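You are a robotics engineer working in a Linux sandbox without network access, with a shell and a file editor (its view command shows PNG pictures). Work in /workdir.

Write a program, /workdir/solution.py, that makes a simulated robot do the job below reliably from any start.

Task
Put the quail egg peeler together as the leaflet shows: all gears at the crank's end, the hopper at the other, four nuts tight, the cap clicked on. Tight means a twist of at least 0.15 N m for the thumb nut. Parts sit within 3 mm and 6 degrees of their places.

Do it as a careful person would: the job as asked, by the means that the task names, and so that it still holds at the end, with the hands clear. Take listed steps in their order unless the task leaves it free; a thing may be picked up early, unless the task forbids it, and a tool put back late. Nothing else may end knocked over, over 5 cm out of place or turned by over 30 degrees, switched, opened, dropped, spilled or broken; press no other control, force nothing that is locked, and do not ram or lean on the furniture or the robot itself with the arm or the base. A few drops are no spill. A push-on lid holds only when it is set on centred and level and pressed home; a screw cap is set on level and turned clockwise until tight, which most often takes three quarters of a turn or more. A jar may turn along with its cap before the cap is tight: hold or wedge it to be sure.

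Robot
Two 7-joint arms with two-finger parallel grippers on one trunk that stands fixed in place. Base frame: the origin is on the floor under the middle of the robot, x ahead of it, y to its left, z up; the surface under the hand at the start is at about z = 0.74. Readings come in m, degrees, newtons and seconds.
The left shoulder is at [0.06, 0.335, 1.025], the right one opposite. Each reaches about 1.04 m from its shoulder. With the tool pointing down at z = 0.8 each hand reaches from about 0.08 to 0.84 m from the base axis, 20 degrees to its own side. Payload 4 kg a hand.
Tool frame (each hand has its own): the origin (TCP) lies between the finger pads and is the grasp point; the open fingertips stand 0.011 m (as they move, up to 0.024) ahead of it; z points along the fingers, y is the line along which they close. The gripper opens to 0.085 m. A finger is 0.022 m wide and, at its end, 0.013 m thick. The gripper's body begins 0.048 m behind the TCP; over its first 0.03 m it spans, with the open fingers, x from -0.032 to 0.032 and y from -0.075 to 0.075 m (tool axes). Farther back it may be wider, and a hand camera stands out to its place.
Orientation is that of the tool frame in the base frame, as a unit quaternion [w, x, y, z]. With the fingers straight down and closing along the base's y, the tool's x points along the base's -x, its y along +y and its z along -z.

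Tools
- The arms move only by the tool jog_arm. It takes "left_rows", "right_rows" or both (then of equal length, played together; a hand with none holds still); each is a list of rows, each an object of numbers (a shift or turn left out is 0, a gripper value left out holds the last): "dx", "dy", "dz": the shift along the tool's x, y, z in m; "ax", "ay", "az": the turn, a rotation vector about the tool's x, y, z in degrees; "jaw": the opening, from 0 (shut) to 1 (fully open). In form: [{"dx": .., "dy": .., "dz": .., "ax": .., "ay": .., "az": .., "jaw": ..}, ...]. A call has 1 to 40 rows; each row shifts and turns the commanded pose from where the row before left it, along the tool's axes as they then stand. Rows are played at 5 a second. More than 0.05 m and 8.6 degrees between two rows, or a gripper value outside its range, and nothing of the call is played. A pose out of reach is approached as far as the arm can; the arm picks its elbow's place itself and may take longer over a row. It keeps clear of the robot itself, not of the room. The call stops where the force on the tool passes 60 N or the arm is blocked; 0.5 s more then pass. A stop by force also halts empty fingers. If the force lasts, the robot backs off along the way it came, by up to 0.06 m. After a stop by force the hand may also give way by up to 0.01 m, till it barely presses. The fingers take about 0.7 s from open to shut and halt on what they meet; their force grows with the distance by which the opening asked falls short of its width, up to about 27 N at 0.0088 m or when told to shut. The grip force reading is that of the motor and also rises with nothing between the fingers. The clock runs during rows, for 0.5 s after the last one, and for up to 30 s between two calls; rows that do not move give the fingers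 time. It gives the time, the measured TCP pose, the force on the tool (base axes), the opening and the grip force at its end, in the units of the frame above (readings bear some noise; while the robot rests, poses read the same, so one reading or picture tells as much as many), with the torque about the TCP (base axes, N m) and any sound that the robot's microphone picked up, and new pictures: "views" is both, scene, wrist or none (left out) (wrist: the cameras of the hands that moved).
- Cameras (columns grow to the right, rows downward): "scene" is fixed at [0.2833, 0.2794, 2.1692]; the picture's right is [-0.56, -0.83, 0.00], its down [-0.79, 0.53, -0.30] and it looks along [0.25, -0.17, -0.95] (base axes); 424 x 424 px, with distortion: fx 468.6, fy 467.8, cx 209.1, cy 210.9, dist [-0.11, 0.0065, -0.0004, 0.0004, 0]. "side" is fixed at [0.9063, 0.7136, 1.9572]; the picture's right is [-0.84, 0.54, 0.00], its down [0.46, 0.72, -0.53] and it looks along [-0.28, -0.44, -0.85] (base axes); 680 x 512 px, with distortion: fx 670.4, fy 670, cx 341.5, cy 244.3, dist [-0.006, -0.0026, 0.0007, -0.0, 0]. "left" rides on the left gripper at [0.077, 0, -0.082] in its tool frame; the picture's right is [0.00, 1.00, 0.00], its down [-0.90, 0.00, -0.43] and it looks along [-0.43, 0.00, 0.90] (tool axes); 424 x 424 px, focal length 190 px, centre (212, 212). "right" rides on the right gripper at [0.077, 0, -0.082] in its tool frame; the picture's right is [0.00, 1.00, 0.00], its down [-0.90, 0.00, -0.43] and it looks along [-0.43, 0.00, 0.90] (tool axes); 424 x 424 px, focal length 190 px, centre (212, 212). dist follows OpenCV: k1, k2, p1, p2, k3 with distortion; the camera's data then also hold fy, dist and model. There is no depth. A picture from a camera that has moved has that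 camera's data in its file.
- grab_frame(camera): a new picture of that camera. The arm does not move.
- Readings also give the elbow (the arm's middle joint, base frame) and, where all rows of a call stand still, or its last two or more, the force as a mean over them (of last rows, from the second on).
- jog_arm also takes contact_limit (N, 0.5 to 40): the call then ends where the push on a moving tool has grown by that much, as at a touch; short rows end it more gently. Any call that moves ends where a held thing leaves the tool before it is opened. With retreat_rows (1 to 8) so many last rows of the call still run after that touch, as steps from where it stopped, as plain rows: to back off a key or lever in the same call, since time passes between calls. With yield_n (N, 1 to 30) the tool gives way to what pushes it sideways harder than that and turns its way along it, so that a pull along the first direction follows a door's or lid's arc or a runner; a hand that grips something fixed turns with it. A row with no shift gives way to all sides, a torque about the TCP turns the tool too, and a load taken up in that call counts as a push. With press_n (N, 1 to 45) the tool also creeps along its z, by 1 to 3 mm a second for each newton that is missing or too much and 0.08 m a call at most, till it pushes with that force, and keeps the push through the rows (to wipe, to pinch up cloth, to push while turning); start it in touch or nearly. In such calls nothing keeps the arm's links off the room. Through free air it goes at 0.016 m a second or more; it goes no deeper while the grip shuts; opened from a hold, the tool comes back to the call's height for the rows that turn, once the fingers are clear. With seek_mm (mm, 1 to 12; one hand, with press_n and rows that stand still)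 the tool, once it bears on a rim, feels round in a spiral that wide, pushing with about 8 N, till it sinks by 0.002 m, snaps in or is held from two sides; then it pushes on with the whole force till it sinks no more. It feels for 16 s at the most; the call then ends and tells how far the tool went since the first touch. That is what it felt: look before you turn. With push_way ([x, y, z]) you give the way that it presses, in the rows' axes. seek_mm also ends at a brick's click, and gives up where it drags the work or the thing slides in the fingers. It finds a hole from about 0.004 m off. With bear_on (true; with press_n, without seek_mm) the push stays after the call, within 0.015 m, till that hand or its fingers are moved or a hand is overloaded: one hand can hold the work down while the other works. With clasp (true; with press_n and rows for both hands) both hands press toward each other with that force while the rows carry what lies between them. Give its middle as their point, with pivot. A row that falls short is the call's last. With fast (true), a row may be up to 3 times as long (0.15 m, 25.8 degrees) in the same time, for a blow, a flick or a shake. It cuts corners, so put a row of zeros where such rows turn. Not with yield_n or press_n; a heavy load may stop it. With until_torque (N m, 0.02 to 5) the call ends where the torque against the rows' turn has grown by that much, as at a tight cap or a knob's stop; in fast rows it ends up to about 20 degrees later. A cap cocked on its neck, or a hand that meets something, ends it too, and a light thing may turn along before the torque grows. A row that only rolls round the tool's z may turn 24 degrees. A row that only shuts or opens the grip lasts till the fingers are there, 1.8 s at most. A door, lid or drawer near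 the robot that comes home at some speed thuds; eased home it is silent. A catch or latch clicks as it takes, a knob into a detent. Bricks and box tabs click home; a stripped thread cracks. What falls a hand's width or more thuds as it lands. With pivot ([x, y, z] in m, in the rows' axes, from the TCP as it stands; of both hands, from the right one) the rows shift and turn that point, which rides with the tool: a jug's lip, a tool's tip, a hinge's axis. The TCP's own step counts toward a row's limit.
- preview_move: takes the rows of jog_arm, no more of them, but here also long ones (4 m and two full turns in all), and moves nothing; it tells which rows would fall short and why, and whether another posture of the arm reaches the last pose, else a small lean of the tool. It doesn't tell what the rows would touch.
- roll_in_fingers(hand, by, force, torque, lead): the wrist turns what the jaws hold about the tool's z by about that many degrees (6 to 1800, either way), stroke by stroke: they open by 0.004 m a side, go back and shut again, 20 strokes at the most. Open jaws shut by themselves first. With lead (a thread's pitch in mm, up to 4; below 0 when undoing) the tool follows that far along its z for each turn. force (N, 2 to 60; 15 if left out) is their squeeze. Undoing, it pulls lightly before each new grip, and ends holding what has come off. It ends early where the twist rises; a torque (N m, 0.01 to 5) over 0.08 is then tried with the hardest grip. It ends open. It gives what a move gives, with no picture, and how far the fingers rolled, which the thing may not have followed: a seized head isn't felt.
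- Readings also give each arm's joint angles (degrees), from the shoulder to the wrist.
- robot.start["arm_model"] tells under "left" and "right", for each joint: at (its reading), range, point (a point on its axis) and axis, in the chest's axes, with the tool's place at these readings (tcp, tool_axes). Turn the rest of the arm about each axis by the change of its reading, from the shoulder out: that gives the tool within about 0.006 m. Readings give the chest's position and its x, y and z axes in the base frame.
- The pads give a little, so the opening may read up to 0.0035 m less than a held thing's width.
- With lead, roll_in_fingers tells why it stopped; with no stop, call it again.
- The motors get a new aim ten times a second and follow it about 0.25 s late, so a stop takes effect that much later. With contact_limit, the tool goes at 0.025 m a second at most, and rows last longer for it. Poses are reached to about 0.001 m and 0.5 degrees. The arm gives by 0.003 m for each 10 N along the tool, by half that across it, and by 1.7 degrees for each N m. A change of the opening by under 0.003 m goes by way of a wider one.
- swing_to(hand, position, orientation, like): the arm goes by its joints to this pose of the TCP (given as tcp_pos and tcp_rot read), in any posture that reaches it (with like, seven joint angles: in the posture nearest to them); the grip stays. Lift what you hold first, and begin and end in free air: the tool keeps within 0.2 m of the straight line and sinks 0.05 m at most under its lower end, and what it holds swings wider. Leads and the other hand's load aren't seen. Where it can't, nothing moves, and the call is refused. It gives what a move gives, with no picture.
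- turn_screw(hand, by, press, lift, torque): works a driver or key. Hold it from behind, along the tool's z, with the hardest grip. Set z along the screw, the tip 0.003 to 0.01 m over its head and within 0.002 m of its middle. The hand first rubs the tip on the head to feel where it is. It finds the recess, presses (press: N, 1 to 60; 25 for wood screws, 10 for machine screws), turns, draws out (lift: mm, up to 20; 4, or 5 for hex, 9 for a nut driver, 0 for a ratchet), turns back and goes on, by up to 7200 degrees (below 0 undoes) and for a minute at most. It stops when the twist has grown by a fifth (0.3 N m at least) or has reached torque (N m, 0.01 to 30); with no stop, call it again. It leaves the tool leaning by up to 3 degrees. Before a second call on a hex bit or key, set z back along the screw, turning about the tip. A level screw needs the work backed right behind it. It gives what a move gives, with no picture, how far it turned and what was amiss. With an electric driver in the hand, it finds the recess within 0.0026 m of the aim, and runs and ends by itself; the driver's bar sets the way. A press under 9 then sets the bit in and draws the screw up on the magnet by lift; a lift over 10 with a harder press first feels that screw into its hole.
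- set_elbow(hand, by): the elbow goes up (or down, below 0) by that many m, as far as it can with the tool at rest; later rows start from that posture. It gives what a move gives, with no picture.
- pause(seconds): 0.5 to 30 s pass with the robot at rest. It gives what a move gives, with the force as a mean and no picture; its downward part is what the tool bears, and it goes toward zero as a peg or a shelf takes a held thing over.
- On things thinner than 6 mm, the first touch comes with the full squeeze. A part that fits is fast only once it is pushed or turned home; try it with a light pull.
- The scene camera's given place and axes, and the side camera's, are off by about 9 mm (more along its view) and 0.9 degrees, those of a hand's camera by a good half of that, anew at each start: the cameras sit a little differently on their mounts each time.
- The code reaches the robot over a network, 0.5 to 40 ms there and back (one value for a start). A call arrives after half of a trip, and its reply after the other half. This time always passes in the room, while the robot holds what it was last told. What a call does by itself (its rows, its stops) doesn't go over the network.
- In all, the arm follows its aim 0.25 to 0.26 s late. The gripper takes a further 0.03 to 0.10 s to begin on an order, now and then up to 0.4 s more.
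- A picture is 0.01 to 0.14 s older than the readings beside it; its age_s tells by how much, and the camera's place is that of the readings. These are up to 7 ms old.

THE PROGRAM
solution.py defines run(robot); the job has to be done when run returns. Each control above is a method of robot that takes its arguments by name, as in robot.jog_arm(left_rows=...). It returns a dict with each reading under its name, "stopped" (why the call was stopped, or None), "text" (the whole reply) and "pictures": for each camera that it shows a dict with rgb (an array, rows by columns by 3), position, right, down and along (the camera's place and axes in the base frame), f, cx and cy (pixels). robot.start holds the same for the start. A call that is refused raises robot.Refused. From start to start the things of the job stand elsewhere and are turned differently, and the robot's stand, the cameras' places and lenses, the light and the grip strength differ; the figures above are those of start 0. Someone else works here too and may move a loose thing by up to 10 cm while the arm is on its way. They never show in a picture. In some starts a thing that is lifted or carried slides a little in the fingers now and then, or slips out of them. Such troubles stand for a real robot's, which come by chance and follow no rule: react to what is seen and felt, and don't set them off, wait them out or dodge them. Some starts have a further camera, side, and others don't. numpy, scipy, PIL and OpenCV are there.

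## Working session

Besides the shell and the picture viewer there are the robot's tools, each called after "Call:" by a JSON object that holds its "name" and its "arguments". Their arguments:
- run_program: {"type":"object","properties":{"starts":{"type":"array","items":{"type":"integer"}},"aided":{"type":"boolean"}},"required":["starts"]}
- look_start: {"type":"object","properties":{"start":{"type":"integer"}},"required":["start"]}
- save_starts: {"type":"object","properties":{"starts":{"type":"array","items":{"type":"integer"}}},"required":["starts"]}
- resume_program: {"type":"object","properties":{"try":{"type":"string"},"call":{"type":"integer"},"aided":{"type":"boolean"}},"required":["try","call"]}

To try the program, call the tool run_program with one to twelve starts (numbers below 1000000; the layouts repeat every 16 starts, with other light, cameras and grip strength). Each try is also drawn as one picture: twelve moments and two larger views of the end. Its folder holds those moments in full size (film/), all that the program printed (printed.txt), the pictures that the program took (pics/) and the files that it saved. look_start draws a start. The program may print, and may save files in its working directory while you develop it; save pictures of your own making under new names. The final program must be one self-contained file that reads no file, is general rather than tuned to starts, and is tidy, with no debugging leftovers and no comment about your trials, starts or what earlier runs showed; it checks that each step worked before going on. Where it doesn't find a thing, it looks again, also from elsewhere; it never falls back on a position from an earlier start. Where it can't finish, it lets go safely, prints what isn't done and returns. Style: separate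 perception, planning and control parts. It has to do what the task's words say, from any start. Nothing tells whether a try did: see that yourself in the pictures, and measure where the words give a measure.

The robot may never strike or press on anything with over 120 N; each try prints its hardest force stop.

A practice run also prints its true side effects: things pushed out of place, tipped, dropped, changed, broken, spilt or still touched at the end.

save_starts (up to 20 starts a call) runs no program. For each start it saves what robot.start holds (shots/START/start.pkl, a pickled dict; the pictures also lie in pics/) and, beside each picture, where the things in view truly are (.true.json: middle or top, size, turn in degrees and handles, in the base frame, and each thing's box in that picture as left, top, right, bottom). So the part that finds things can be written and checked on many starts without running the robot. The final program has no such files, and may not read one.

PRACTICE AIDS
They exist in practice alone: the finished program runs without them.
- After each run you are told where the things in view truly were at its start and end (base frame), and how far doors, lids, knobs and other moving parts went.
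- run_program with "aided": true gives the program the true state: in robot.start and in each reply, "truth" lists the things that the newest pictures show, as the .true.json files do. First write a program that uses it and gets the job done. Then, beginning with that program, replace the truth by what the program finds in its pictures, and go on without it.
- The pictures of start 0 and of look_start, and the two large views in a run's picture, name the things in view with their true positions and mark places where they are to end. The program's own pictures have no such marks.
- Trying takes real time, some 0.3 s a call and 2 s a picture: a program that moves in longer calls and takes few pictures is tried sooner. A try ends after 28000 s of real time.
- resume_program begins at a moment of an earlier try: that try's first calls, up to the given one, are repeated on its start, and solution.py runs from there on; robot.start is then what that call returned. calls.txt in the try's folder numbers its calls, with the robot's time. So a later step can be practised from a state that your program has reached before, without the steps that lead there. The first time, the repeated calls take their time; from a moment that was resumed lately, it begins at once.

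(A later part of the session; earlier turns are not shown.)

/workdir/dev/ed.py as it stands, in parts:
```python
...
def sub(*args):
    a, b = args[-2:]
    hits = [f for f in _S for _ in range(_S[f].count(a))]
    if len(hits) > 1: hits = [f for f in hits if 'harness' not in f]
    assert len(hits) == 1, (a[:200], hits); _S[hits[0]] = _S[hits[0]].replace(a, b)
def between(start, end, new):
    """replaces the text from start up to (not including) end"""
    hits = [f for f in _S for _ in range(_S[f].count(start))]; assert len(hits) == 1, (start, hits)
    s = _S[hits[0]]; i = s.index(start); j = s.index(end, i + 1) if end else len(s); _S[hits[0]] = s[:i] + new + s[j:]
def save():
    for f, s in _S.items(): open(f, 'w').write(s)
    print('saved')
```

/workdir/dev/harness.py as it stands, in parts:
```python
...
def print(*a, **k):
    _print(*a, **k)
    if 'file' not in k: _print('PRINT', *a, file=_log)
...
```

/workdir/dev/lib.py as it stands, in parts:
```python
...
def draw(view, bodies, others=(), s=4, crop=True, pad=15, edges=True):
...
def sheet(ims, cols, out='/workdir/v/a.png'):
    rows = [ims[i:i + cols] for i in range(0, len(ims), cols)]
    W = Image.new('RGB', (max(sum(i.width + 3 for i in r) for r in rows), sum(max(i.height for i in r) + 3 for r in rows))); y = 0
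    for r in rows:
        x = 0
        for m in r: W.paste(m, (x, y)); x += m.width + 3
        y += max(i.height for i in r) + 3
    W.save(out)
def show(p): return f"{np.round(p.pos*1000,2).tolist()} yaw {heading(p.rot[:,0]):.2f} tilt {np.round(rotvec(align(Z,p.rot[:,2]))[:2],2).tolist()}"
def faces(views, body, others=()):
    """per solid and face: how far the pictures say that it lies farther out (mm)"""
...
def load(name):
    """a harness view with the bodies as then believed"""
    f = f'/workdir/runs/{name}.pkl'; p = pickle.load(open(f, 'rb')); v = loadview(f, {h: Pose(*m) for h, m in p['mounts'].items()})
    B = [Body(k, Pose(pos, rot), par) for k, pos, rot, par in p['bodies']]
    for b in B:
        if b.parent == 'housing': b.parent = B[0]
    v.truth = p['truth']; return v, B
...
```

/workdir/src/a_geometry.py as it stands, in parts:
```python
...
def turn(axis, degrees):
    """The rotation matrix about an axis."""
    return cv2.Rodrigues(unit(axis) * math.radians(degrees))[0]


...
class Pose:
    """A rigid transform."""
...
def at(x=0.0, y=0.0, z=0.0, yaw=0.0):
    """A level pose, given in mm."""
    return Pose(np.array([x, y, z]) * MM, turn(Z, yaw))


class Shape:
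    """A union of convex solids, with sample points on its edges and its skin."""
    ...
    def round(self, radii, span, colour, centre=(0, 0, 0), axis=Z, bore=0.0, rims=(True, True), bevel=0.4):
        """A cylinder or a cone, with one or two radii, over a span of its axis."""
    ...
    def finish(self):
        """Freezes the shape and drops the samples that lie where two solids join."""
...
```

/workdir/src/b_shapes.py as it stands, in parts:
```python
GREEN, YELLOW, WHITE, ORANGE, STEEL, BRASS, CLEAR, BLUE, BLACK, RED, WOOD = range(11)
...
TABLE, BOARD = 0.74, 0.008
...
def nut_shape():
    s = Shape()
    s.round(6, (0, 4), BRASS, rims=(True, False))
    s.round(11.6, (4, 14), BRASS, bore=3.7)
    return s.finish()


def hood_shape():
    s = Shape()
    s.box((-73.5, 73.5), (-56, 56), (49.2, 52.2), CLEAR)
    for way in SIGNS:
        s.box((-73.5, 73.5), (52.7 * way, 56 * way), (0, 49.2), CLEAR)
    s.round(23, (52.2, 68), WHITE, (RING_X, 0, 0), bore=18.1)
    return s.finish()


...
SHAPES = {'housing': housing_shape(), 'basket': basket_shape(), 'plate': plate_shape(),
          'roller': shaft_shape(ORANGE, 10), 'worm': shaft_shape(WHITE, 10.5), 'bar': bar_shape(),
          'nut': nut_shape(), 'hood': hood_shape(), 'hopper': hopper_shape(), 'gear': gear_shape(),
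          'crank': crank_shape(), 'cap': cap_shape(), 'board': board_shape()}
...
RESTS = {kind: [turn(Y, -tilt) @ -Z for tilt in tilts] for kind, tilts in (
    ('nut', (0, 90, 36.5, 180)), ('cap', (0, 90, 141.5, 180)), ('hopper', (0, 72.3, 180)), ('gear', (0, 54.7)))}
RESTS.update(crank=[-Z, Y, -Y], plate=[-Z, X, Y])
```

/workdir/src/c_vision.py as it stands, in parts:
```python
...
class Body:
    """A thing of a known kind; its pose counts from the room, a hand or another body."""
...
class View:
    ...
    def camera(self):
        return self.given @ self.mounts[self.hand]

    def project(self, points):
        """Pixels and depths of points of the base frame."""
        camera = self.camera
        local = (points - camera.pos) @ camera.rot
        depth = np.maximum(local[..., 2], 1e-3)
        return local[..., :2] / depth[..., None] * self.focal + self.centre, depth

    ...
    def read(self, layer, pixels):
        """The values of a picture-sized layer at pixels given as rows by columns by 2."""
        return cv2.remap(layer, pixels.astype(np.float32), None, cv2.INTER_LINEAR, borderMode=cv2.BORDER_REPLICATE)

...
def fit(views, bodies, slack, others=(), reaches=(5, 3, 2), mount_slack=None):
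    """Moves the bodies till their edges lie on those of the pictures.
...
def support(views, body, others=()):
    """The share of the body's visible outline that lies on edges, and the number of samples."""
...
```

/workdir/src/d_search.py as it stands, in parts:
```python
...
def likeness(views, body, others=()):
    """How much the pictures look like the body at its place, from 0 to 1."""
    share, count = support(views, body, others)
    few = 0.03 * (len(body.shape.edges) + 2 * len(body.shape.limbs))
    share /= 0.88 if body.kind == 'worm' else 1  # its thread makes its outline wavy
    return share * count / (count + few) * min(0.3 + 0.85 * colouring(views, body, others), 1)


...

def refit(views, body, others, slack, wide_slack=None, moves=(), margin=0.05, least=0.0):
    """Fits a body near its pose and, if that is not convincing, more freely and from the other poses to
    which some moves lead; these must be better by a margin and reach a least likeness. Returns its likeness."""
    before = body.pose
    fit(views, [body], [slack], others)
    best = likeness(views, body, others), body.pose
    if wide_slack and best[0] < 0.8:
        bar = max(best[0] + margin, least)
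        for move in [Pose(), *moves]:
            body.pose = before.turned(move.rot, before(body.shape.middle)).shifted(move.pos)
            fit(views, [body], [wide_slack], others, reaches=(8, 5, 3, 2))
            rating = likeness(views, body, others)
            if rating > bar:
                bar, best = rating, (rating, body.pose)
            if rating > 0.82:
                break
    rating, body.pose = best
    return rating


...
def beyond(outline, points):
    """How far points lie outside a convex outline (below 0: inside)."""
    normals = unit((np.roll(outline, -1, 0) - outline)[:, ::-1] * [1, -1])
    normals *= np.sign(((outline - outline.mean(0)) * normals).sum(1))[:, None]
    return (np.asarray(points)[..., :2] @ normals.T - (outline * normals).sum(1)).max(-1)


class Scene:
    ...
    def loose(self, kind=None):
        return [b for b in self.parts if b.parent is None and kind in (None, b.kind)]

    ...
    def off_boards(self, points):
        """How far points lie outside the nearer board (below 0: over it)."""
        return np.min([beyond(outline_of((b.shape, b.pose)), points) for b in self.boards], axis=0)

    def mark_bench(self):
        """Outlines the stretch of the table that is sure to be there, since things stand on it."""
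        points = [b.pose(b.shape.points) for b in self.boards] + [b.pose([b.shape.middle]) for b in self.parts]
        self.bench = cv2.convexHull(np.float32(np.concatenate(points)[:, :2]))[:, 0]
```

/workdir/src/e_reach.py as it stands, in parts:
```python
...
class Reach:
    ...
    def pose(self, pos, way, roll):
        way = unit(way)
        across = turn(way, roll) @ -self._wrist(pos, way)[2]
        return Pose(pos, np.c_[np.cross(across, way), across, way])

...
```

View /workdir/v/a.png

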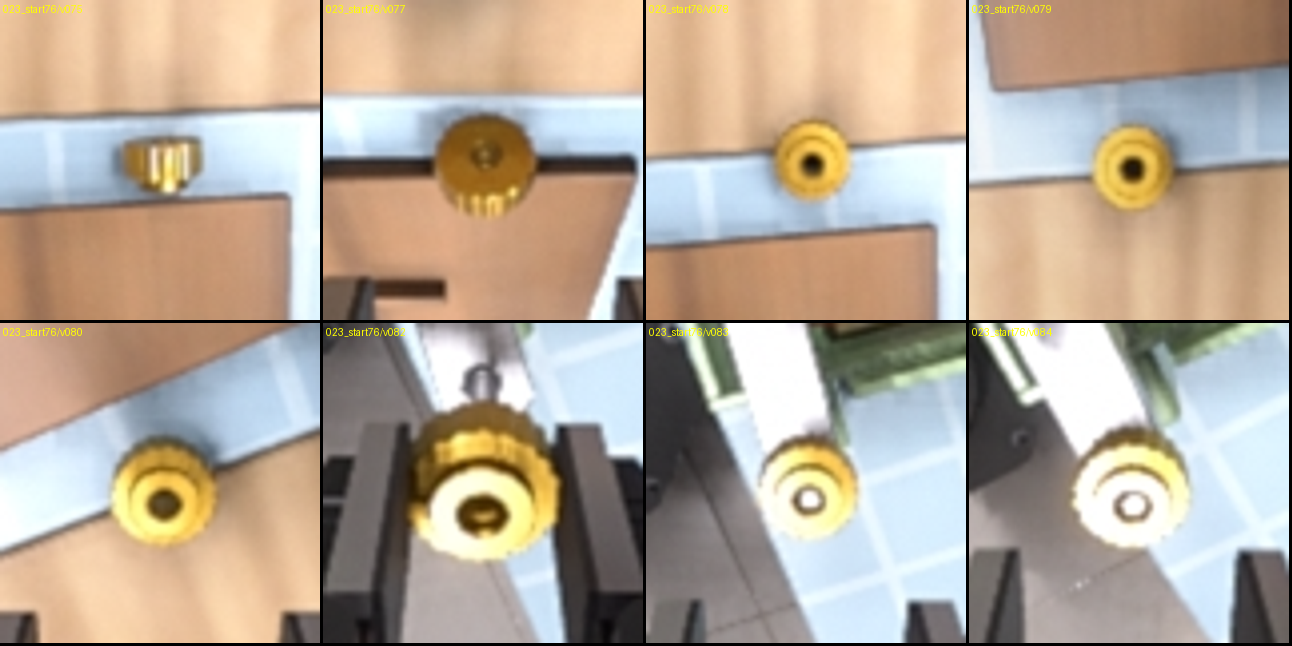

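```bash
cd /workdir; cat > dev/q.py <<'E'
exec(open('/workdir/dev/lib.py').read())
def nut_shape(rb):
    s = Shape()
    s.round(rb, (0, 4), BRASS, bore=3.7,rims=(True, False))
    s.round(11.6, (4, 14), BRASS, bore=3.7)
    return s.finish()
V=[load('023_start76/'+n) for n in ('v078','v079','v080')]
vs=[v for v,B in V]; B=V[2][1]; others=[b for b in B if b.kind!='nut' or b.parent]
for rb in (6,7,7.5,8,8.5):
    SHAPES['nut']=nut_shape(rb)
    out=[]
    for flip in (0,180):
        b=Body('nut',Pose([.4528,-.3512,.754 if flip else .74],turn(X,flip)))
        fit(vs,[b],[(4,4,4,5,5,5)],others); out.append(f'{show(b.pose)} {likeness(vs,b,others):.2f} {[round(float(support([v],b,others)[0]),2) for v in vs]}')
    print(rb,*out,sep='\n   ')
    if rb==8: faces(vs,b,others)
v,B=load('023_start76/v082'); SHAPES['nut']=nut_shape(8); b=[b for b in B if b.held][0]; b.shape=SHAPES['nut']; b.pose=b.pose@Pose((0,0,.018),turn(X,180)); fit([v],[b],[(3,3,3,5,5,5)]); faces([v],b); print(likeness([v],b))
sheet([draw(v,[b],s=500)],1)
E
python dev/q.py; grep -B9 "left the fingers" runs/023_start79/log.txt runs/023_start76/log.txt -h | sed -E 's/ j=\[[^]]*\]//' | cut -c1-170
```

```text
6
   [452.67, -351.46, 734.42] yaw 2.31 tilt [-2.42, -0.3] 0.90 [0.92, 0.95, 0.9]
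   [452.86, -350.82, 752.05] yaw -0.16 tilt [133.68, -115.81] 0.79 [0.78, 0.81, 0.82]
7
   [452.67, -351.46, 734.42] yaw 2.31 tilt [-2.42, -0.3] 0.90 [0.92, 0.95, 0.9]
   [452.75, -350.8, 752.34] yaw -0.01 tilt [160.56, -76.75] 0.88 [0.83, 0.91, 0.94]
7.5
   [452.67, -351.46, 734.42] yaw 2.31 tilt [-2.42, -0.3] 0.90 [0.92, 0.95, 0.9]
   [452.56, -350.8, 752.45] yaw 1.58 tilt [176.33, 27.98] 0.86 [0.8, 0.89, 0.94]
8
   [452.67, -351.46, 734.42] yaw 2.31 tilt [-2.42, -0.3] 0.90 [0.92, 0.95, 0.9]
   [452.27, -350.55, 752.24] yaw 0.75 tilt [144.67, 100.11] 0.83 [0.78, 0.85, 0.9]
   0 r4:-0.24 rout:-0.16
   1 rout:-0.08
8.5
   [452.67, -351.46, 734.42] yaw 2.31 tilt [-2.42, -0.3] 0.90 [0.92, 0.95, 0.9]
   [452.3, -350.61, 752.13] yaw 0.91 tilt [140.25, 106.44] 0.81 [0.79, 0.85, 0.84]
   0 r4:-0.00 rout:+0.05 z0.0:-0.10
   1 rout:+0.01 z4.0:+0.11
0.8246649577255027
  refine worm 0.70 [669.9, -213.2, 766.0] yaw -88.9 tilt [0.0, 0.0] true-fit [-1.0, 0.2, 0.0] yaw -88.0 tilt 11 1s
   [165] t=367.1 4 r [670.5, -215.4, 809.8] w=35.6 F=[0.5, 0.5, 0.3] Tz=0.0 
   [166] t=368.1 2 r [669.9, -217.7, 810.1] w=35.6 F=[0.1, -0.5, -0.1] Tz=0.0 
   [167] t=370.2 8 r [670.4, -217.6, 785.5] w=35.6 F=[0.9, -0.1, -0.6] Tz=-0.01 
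  feel: False off [0.4, -0.4, 0.2] 
   [168] t=371.3 1 r [670.1, -217.8, 785.4] w=21.6 F=[-1.0, -0.2, 0.1] Tz=0.07 
   [169] t=372.8 5 r [669.4, -217.9, 815.6] w=21.6 F=[0.2, 0.0, -1.3] Tz=-0.01 
   [170] t=376.3 20 r [605.8, -86.8, 933.9] w=0.0 F=[-1.2, 2.5, 0.7] Tz=-0.01 heard: thud | stopped in row 13 (right hand): the held thing left the tool; the commanded po
   [171] t=377.0 1 r [607.1, -90.0, 933.8] w=0.0 F=[0.5, 0.3, 0.1] Tz=0.03 
PRINT While fitting the worm: the worm has left the fingers.
--
  refit nut 0.86 n=41 [429.6, -168.0, 748.0] yaw 1.8 tilt [-0.0, 0.0] moved [-1.2, 0.5, 0.0] [-0.0, 0.0, -0.0] true-fit [1.4, 0.0, -0.0] yaw 18.0 tilt 0 0.1s
  refine nut 0.86 [429.5, -168.0, 748.0] yaw 1.8 tilt [0.0, 0.0] true-fit [1.5, 0.0, -0.0] yaw 18.0 tilt 0 0s
   [270] t=636.5 4 l [434.6, -164.0, 801.4] w=37.1 F=[0.0, -0.8, 0.0] Tz=-0.01 
   [271] t=637.4 2 l [437.5, -163.6, 801.2] w=37.1 F=[-0.4, -0.1, 1.4] Tz=0.01 
   [272] t=639.5 8 l [431.8, -167.3, 776.2] w=37.1 F=[0.3, -0.7, 0.7] Tz=0.0 
  feel: False off [-0.7, -1.1, -0.5] 
   [273] t=640.6 1 l [431.6, -167.6, 776.3] w=23.8 F=[0.1, 0.1, 0.1] Tz=0.02 
   [274] t=642.6 5 l [431.9, -166.9, 806.6] w=0.1 F=[0.8, -0.2, 0.8] Tz=-0.01 stopped in row 5 (left hand): the held thing left the tool; the commanded pose is now the me
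   [275] t=643.3 1 l [431.9, -166.8, 806.6] w=0.1 F=[1.0, 0.4, -0.1] Tz=-0.03 
PRINT While fitting the nut: the nut has left the fingers.
--
   [293] picture v073 lag 1.3
  refit nut 0.86 n=41 [453.3, -219.7, 748.0] yaw 0.4 tilt [-0.0, 0.0] moved [0.1, -0.5, 0.0] [-0.0, 0.0, 0.0] true-fit [0.7, -0.3, -0.0] yaw 23.0 tilt 0 0.0s
  refine nut 0.86 [453.2, -219.7, 748.0] yaw 0.4 tilt [0.0, 0.0] true-fit [0.8, -0.3, -0.0] yaw 23.0 tilt 0 0s
   [294] t=696.2 3 l [459.1, -214.3, 801.0] w=37.3 F=[-0.7, -0.4, -0.2] Tz=0.0 
   [295] t=698.4 8 l [456.3, -217.1, 777.5] w=37.3 F=[-0.3, -0.4, -0.8] Tz=0.01 
  feel: False off [0.6, 0.2, 0.8] 
   [296] t=699.5 1 l [456.2, -217.2, 777.4] w=24.2 F=[0.0, 0.6, -1.3] Tz=0.0 
   [297] t=701.4 5 l [456.4, -218.2, 807.8] w=0.2 F=[0.7, -0.1, 0.8] Tz=0.03 stopped in row 5 (left hand): the held thing left the tool; the commanded pose is now the mea
   [298] t=702.1 1 l [456.4, -218.2, 807.8] w=0.2 F=[-0.4, -0.1, 0.7] Tz=0.0 
PRINT While fitting the nut: the nut has left the fingers.
--
   [302] picture v077 lag 0.9
  refit nut 0.85 n=40 [453.8, -333.0, 751.1] yaw 87.6 tilt [90.5, -0.2] moved [0.2, 0.1, -0.4] [0.5, -0.0, 0.0] true-fit [119.2, 374.0, 80.0] yaw 57.0 tilt 0 0.0s
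  refine nut 0.85 [453.8, -334.0, 751.6] yaw -0.4 tilt [90.0, -0.6] true-fit [119.2, 375.0, 79.4] yaw 57.0 tilt 0 0s
   [303] t=914.4 3 r [454.5, -375.0, 786.8] w=37.1 F=[-0.4, -0.3, -0.2] Tz=-0.01 
   [304] t=916.6 8 r [452.2, -360.4, 767.8] w=37.1 F=[-0.7, 0.4, 1.2] Tz=-0.01 
  feel: False off [-1.4, -0.3, 0.1] 
   [305] t=917.7 1 r [452.5, -361.1, 770.0] w=21.7 F=[-0.3, -0.9, 5.1] Tz=0.01 
   [306] t=919.2 5 r [454.0, -360.6, 793.4] w=0.0 F=[0.4, -0.5, 0.1] Tz=0.0 stopped in row 5 (right hand): the held thing left the tool; the commanded pose is now the mea
   [307] t=919.9 1 r [453.7, -360.7, 793.2] w=0.0 F=[0.7, 0.0, 0.0] Tz=-0.04 
PRINT While fitting the nut: the nut has left the fingers.
```

```bash
cd /workdir; python - <<'E'
import json,glob
for k in range(16):
    seen={}
    for f in sorted(glob.glob(f'shots/{k}/pics/*.true.json')):
        t=json.load(open(f)); t=t if isinstance(t,list) else t['things']
        for e in t: seen.setdefault(e['name'],e)
    own=('peeler housing','shell basket','bearing plate','clamp bar','rubber roller','feed worm','peeler hood','egg hopper','crown gear','crank','thumb nut')
    print(k,[(n,e['centre'],e.get('size'),e.get('yaw')) for n,e in seen.items() if n not in own][:4])
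E
grep -h -A22 "  survey" runs/0*_start{1,33,49}/log.txt 2>/dev/null | grep -E "^      cap" | cut -c1-90
grep -h -A3 -E "^  feel: False" runs/02*/log.txt | grep -E " 1 [lr] .* w=2[2-5]\.[0-9]" -A1 | grep -E " [15] [lr] " | awk '{for(i=1;i<=NF;i++) if($i ~ /^w=/) printf "%s%s", $i, ($3==5?"\n":" ")}' | sort | uniq -c | head -40
```

```text
0 []
1 []
2 []
3 []
4 []
5 []
6 []
7 []
8 []
9 []
10 []
11 []
12 []
13 []
14 []
15 []
      cap [743.1, -313.5, 750.3] yaw -4.0 tilt [52.2, -5.9]
      1 w=22.0 w=22.0
      1 w=22.1 w=22.1
      1 w=22.6 w=22.6
      1 w=22.7 w=22.7
      1 w=22.8 w=22.8
      6 w=22.9 w=22.9
      2 w=23.0 w=23.0
      2 w=23.1 w=23.1
      1 w=23.2 w=23.2
      4 w=23.3 w=23.3
      3 w=23.4 w=23.4
      2 w=23.5 w=23.5
      6 w=23.6 w=23.6
      4 w=23.7 w=23.7
      1 w=23.8 w=0.1
      3 w=23.8 w=23.8
      2 w=23.9 w=23.9
      6 w=24.0 w=24.0
      2 w=24.1 w=24.1
      1 w=24.2 w=0.2
      3 w=24.2 w=24.2
      1 w=24.4 w=24.4
      1 w=25.7 w=24.0 w=24.0
      1 w=25.8 w=23.6 w=23.6
      1 w=25.9 w=23.4 w=23.4
```

```bash
cd /workdir; cat > dev/q.py <<'E'
exec(open('/workdir/dev/lib.py').read())
ims=[]
for n in ('v001','v002','v003','v004'):
    v,B=load('023_start70/'+n); im=draw(v,[],s=1.5,crop=False); print(n,np.round(v.camera.pos,3))
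    d=ImageDraw.Draw(im)
    for x in (.7,.75,.8):
        for y in np.arange(-.3,.7,.1):
            p=(v.project(np.array([x,y,.74]))[0]+.5)*1.5; d.ellipse([*(p-2),*(p+2)],fill=(255,0,0) if x==.75 else (0,0,255))
    ims.append(im)
sheet(ims[:3],3)
E
python dev/q.py; ls runs/023_start70/film | head -20
```

```text
v001 [0.608 0.344 1.106]
v002 [0.578 0.047 1.105]
v003 [0.572 0.047 1.102]
v004 [ 0.594 -0.223  1.107]
00_0s.png
01_44s.png
02_74s.png
03_127s.png
04_226s.png
05_281s.png
06_354s.png
07_443s.png
08_558s.png
09_702s.png
10_900s.png
11_1102s.png
```

View /workdir/v/a.png

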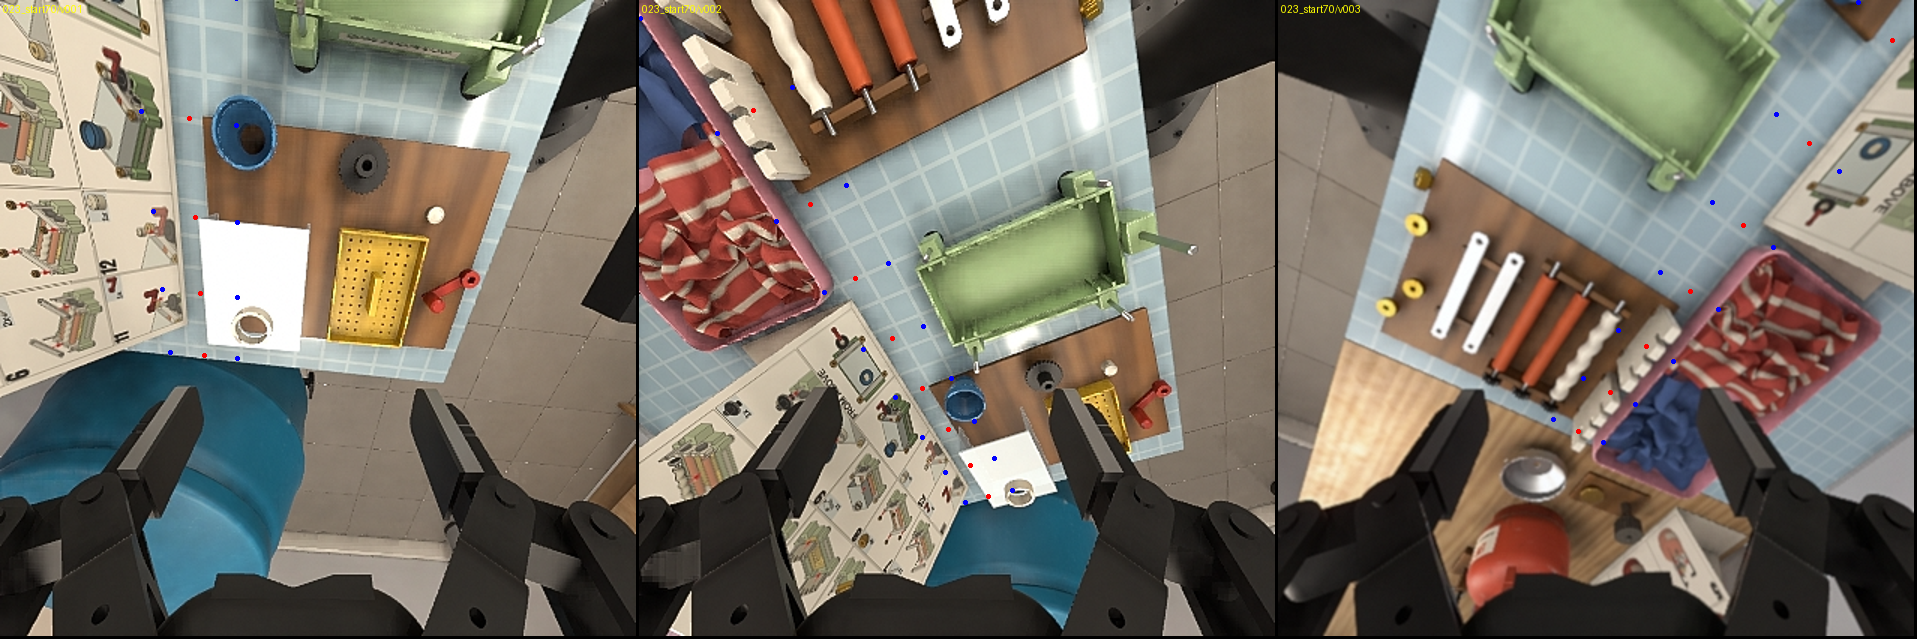

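```bash
cd /workdir; cat > dev/q.py <<'E'
exec(open('/workdir/dev/lib.py').read())
for run,y0 in (('023_start70',.35),('023_start77',.3),('023_start64',.3),('023_start73',.3)):
    a,_=load(run+'/v001'); b,_=load(run+'/v002'); _,B=load(run+'/v020'); res=[]
    far=max(bb.pose(bb.shape.points)[:,0].max() for bb in B[1:3]); y0=B[2].pose.pos[1]
    for x0 in np.arange(far,far+.16,.004):
        for lean in range(5,75,2):
          for yaw in (-4,-2,0,2,4):
            s,y=np.mgrid[.03:.2:.004,-.15:.1:.004]; P=np.stack([s*math.sin(math.radians(lean)),y,s*math.cos(math.radians(lean))],-1)@turn(Z,yaw).T+[x0,y0,.74]
            pa,pb=a.project(P)[0],b.project(P)[0]; ok=((pa>0)&(pa<423)&(pb>0)&(pb<423)).all(-1)
            if ok.mean()<.3: continue
            A,Bb=a.read(a.image,pa).mean(-1)[ok],b.read(b.image,pb).mean(-1)[ok]; res.append((np.corrcoef(A,Bb)[0,1],round(x0-far,3),lean,yaw))
    print(run,round(far,3),sorted(res)[-3:])
E
python dev/q.py
```

```text
023_start70 0.746 [(np.float64(0.724107098187142), np.float64(0.02), 31, 0), (np.float64(0.7379689563735224), np.float64(0.024), 29, -2), (np.float64(0.7393682175182261), np.float64(0.02), 31, -2)]
023_start77 0.838 [(np.float64(0.04493122449746157), np.float64(0.0), 5, 2), (np.float64(0.04822423658809226), np.float64(0.0), 5, -4), (np.float64(0.05998806629874274), np.float64(0.0), 5, 4)]
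023_start64 0.8 [(np.float64(0.25803490886700586), np.float64(0.024), 45, 4), (np.float64(0.260435416855058), np.float64(0.024), 45, 0), (np.float64(0.26771881644696494), np.float64(0.024), 47, 4)]
023_start73 0.755 [(np.float64(0.7104189455928347), np.float64(0.024), 29, -2), (np.float64(0.7138866040723905), np.float64(0.016), 33, -2), (np.float64(0.720071872687828), np.float64(0.02), 31, -2)]
```

```bash
cd /workdir; awk '/^TASK/{on=($2>=3 && $2<=4)} on' runs/023_start77/log.txt | grep -v -E "refit|watch_h" | sed -E 's/ Tz=[^ ]*//; s/: the force on.*//' | cut -c1-150 | grep -E -A7 "^TASK|refine" | head -60; python - <<'E'
import pickle,glob
last=None
for f in sorted(glob.glob('/workdir/runs/023_start77/v0[1-3]*.pkl')):
    T=pickle.load(open(f,'rb'))['truth']; r=[t['centre'] for t in T if 'worm' in t['name']]
    if r and r!=last: print(f[-8:],r); last=r
E
```

```text
TASK 3 fitting the plate (1,) after call 71 t=214 wall 19:44:54
  assignment [820.5, -180.4, 748.1] yaw 90.1 tilt [-0.0, -0.0] right cost 21.2 grip [-30.0, 0.0, 69.0] tilt 10 skew 9 1s
   [72] t=221.6 30 l [339.5, 531.9, 1028.9] w=18.4 F=[0.0, 0.2, 0.6] j=[-43, 7, -8, 102, 1, 71, 60] 
   [73] t=226.0 18 r [807.6, -221.4, 880.3] w=26.2 F=[0.0, 0.8, -0.1] j=[-3, 71, -49, 25, 38, 80, 74] 
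   [74] picture v026 lag 1.0
  refine plate 0.83 [820.5, -180.6, 748.0] yaw 90.1 tilt [0.0, 0.0] true-fit [-0.5, -0.4, -0.0] yaw -90.0 tilt 0 0s
   [75] t=227.7 4 r [816.0, -214.5, 841.1] w=26.2 F=[0.1, 0.2, 0.0] j=[-2, 75, -48, 22, 38, 79, 76] 
   [76] t=228.6 2 r [813.6, -215.0, 840.4] w=26.2 F=[0.1, 0.3, 0.6] j=[-2, 74, -48, 24, 38, 78, 76] 
   [77] t=230.8 8 r [817.0, -210.6, 814.8] w=26.2 F=[0.0, -0.6, 0.5] j=[-2, 76, -47, 25, 38, 75, 74] 
  feel: False off [-1.1, -0.3, -1.6] 
   [78] t=231.7 1 r [815.8, -210.1, 814.6] w=12.0 F=[-3.2, -0.5, -0.3] j=[-2, 76, -47, 25, 38, 75, 75] 
   [79] t=233.2 5 r [816.6, -210.2, 845.3] w=12.0 F=[0.7, -0.4, -0.5] j=[-2, 74, -47, 22, 38, 78, 75] 
   [80] t=236.9 15 r [675.4, 0.5, 968.5] w=12.0 F=[0.3, -0.3, 0.1] j=[20, 67, -50, 13, 38, 101, 69] 
--
TASK 4 fitting the plate (2,) after call 91 t=255 wall 19:45:47
  assignment [821.0, -304.3, 747.7] yaw 89.9 tilt [-0.0, -0.0] right cost 12.1 grip [0.0, 0.0, 67.0] tilt 0 skew 9 0s
   [92] t=259.5 17 r [808.7, -304.8, 878.5] w=25.4 F=[0.9, 0.4, -0.1] j=[-5, 70, -41, 23, 40, 83, 79] 
   [93] picture v030 lag 0.9
  refine plate 0.80 [823.9, -304.8, 748.6] yaw 88.9 tilt [0.0, 0.0] true-fit [-0.9, -1.2, -0.6] yaw -91.0 tilt 0 2s
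   [94] t=261.5 3 r [817.9, -307.3, 839.1] w=25.4 F=[0.4, -0.5, 0.3] j=[-4, 74, -40, 22, 40, 80, 79] 
   [95] t=262.4 2 r [817.9, -304.3, 840.2] w=25.4 F=[0.4, -0.3, 0.7] j=[-4, 74, -43, 23, 43, 80, 78] 
   [96] t=264.6 8 r [822.4, -304.9, 815.7] w=25.4 F=[-0.4, 0.4, 0.0] j=[-4, 76, -42, 22, 43, 79, 78] 
  feel: False off [0.7, -0.1, 0.3] 
   [97] t=265.5 1 r [821.7, -304.8, 816.5] w=12.5 F=[-3.3, 0.7, 1.1] j=[-4, 76, -42, 22, 42, 79, 78] 
   [98] t=267.2 5 r [821.3, -303.8, 847.5] w=12.0 F=[-0.6, 0.4, 0.0] j=[-3, 74, -42, 19, 42, 82, 80] 
   [99] t=271.6 17 r [499.4, 1.2, 970.9] w=12.0 F=[-0.2, 0.1, -1.4] j=[14, 45, -50, 68, 33, 81, 42] 
v010.pkl [[0.765, -0.246, 0.766]]
v027.pkl [[0.77, -0.246, 0.766]]
v031.pkl [[0.776, -0.246, 0.766]]
```

```bash
cd /workdir; cp -r src dev/src_023; cat dev/ed.py; cat > dev/e1.py <<'E'
exec(open('dev/ed.py').read())
sub("    s.round(6, (0, 4), BRASS, rims=(True, False))\n", "    s.round(7.7, (0, 4), BRASS, bore=3.7, rims=(True, False), bevel=0.8)\n")
sub("('nut', (0, 90, 36.5, 180))", "('nut', (0, 90, 47, 180))")
sub("RESTS.update(crank=[-Z, Y, -Y], plate=[-Z, X, Y])\n", """RESTS.update(crank=[-Z, Y, -Y], plate=[-Z, X, Y])
# How far short of a rest such a part may be let go, and still fall into it.
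BASINS = {'nut': 20, 'cap': 20, 'hopper': 14, 'gear': 6, 'crank': 14, 'plate': 0}
""")
# perception
sub('''def refit(views, body''', '''def is_upside_down(views, nut, others):
    """Whether the edges of a nut's boss show on what is taken for its top."""
    twin = Body('nut', nut.pose @ NUT_FLIP, nut.parent)
    others = [b for b in others if b is not nut]
    (share, count), (twin_share, twin_count) = (support(views, body, others) for body in (nut, twin))
    return twin_share * twin_count - share * count > 0.6 * max(twin_count - count, 5)


def refit(views, body''')
sub("def hood_shape():", '''NUT_FLIP = at(z=18) @ Pose(rot=turn(X, 180))  # leaves the wheel where it is


def hood_shape():''')
between("    def mark_bench(self):", None, '''    def mark_bench(self):
        """Outlines the stretch of the table that is sure to be there, since things stand on it."""
        points = [b.pose(b.shape.points) for b in self.boards] + [b.pose([b.shape.middle]) for b in self.loose()]
        self.bench = cv2.convexHull(np.float32(np.concatenate(points)[:, :2]))[:, 0]

    def behind(self, points):
        """How far points lie behind the boards, where other things stand."""
        return np.asarray(points)[..., 0] - max(b.pose(b.shape.points)[:, 0].max() for b in self.boards)

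    def may_lie(self, points, margin):
        """Where parts may lie: on the bench, or a margin before or beside it."""
        return (beyond(self.bench, points) < margin) & (self.behind(points) < 0.015)

    def sunk(self, body):
        """How deep a loose body would reach into the table or a board."""
        points = body.pose(body.shape.points)
        return (TABLE + BOARD * (self.off_boards(points) < -0.005) - points[:, 2]).max()
''') if False else None
save()
E
tail -5 src/d_search.py
```

```text
import glob as _g
_S = {f: open(f).read() for f in _g.glob('/workdir/src/*.py') + ['/workdir/dev/harness.py']}
def sub(*args):
    a, b = args[-2:]
    hits = [f for f in _S for _ in range(_S[f].count(a))]
    if len(hits) > 1: hits = [f for f in hits if 'harness' not in f]
    assert len(hits) == 1, (a[:200], hits); _S[hits[0]] = _S[hits[0]].replace(a, b)
def between(start, end, new):
    """replaces the text from start up to (not including) end"""
    hits = [f for f in _S for _ in range(_S[f].count(start))]; assert len(hits) == 1, (start, hits)
    s = _S[hits[0]]; i = s.index(start); j = s.index(end, i + 1) if end else len(s); _S[hits[0]] = s[:i] + new + s[j:]
def save():
    for f, s in _S.items(): open(f, 'w').write(s)
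    print('saved')

    def mark_bench(self):
        """Outlines the stretch of the table that is sure to be there, since things stand on it."""
        points = [b.pose(b.shape.points) for b in self.boards] + [b.pose([b.shape.middle]) for b in self.parts]
        self.bench = cv2.convexHull(np.float32(np.concatenate(points)[:, :2]))[:, 0]
```

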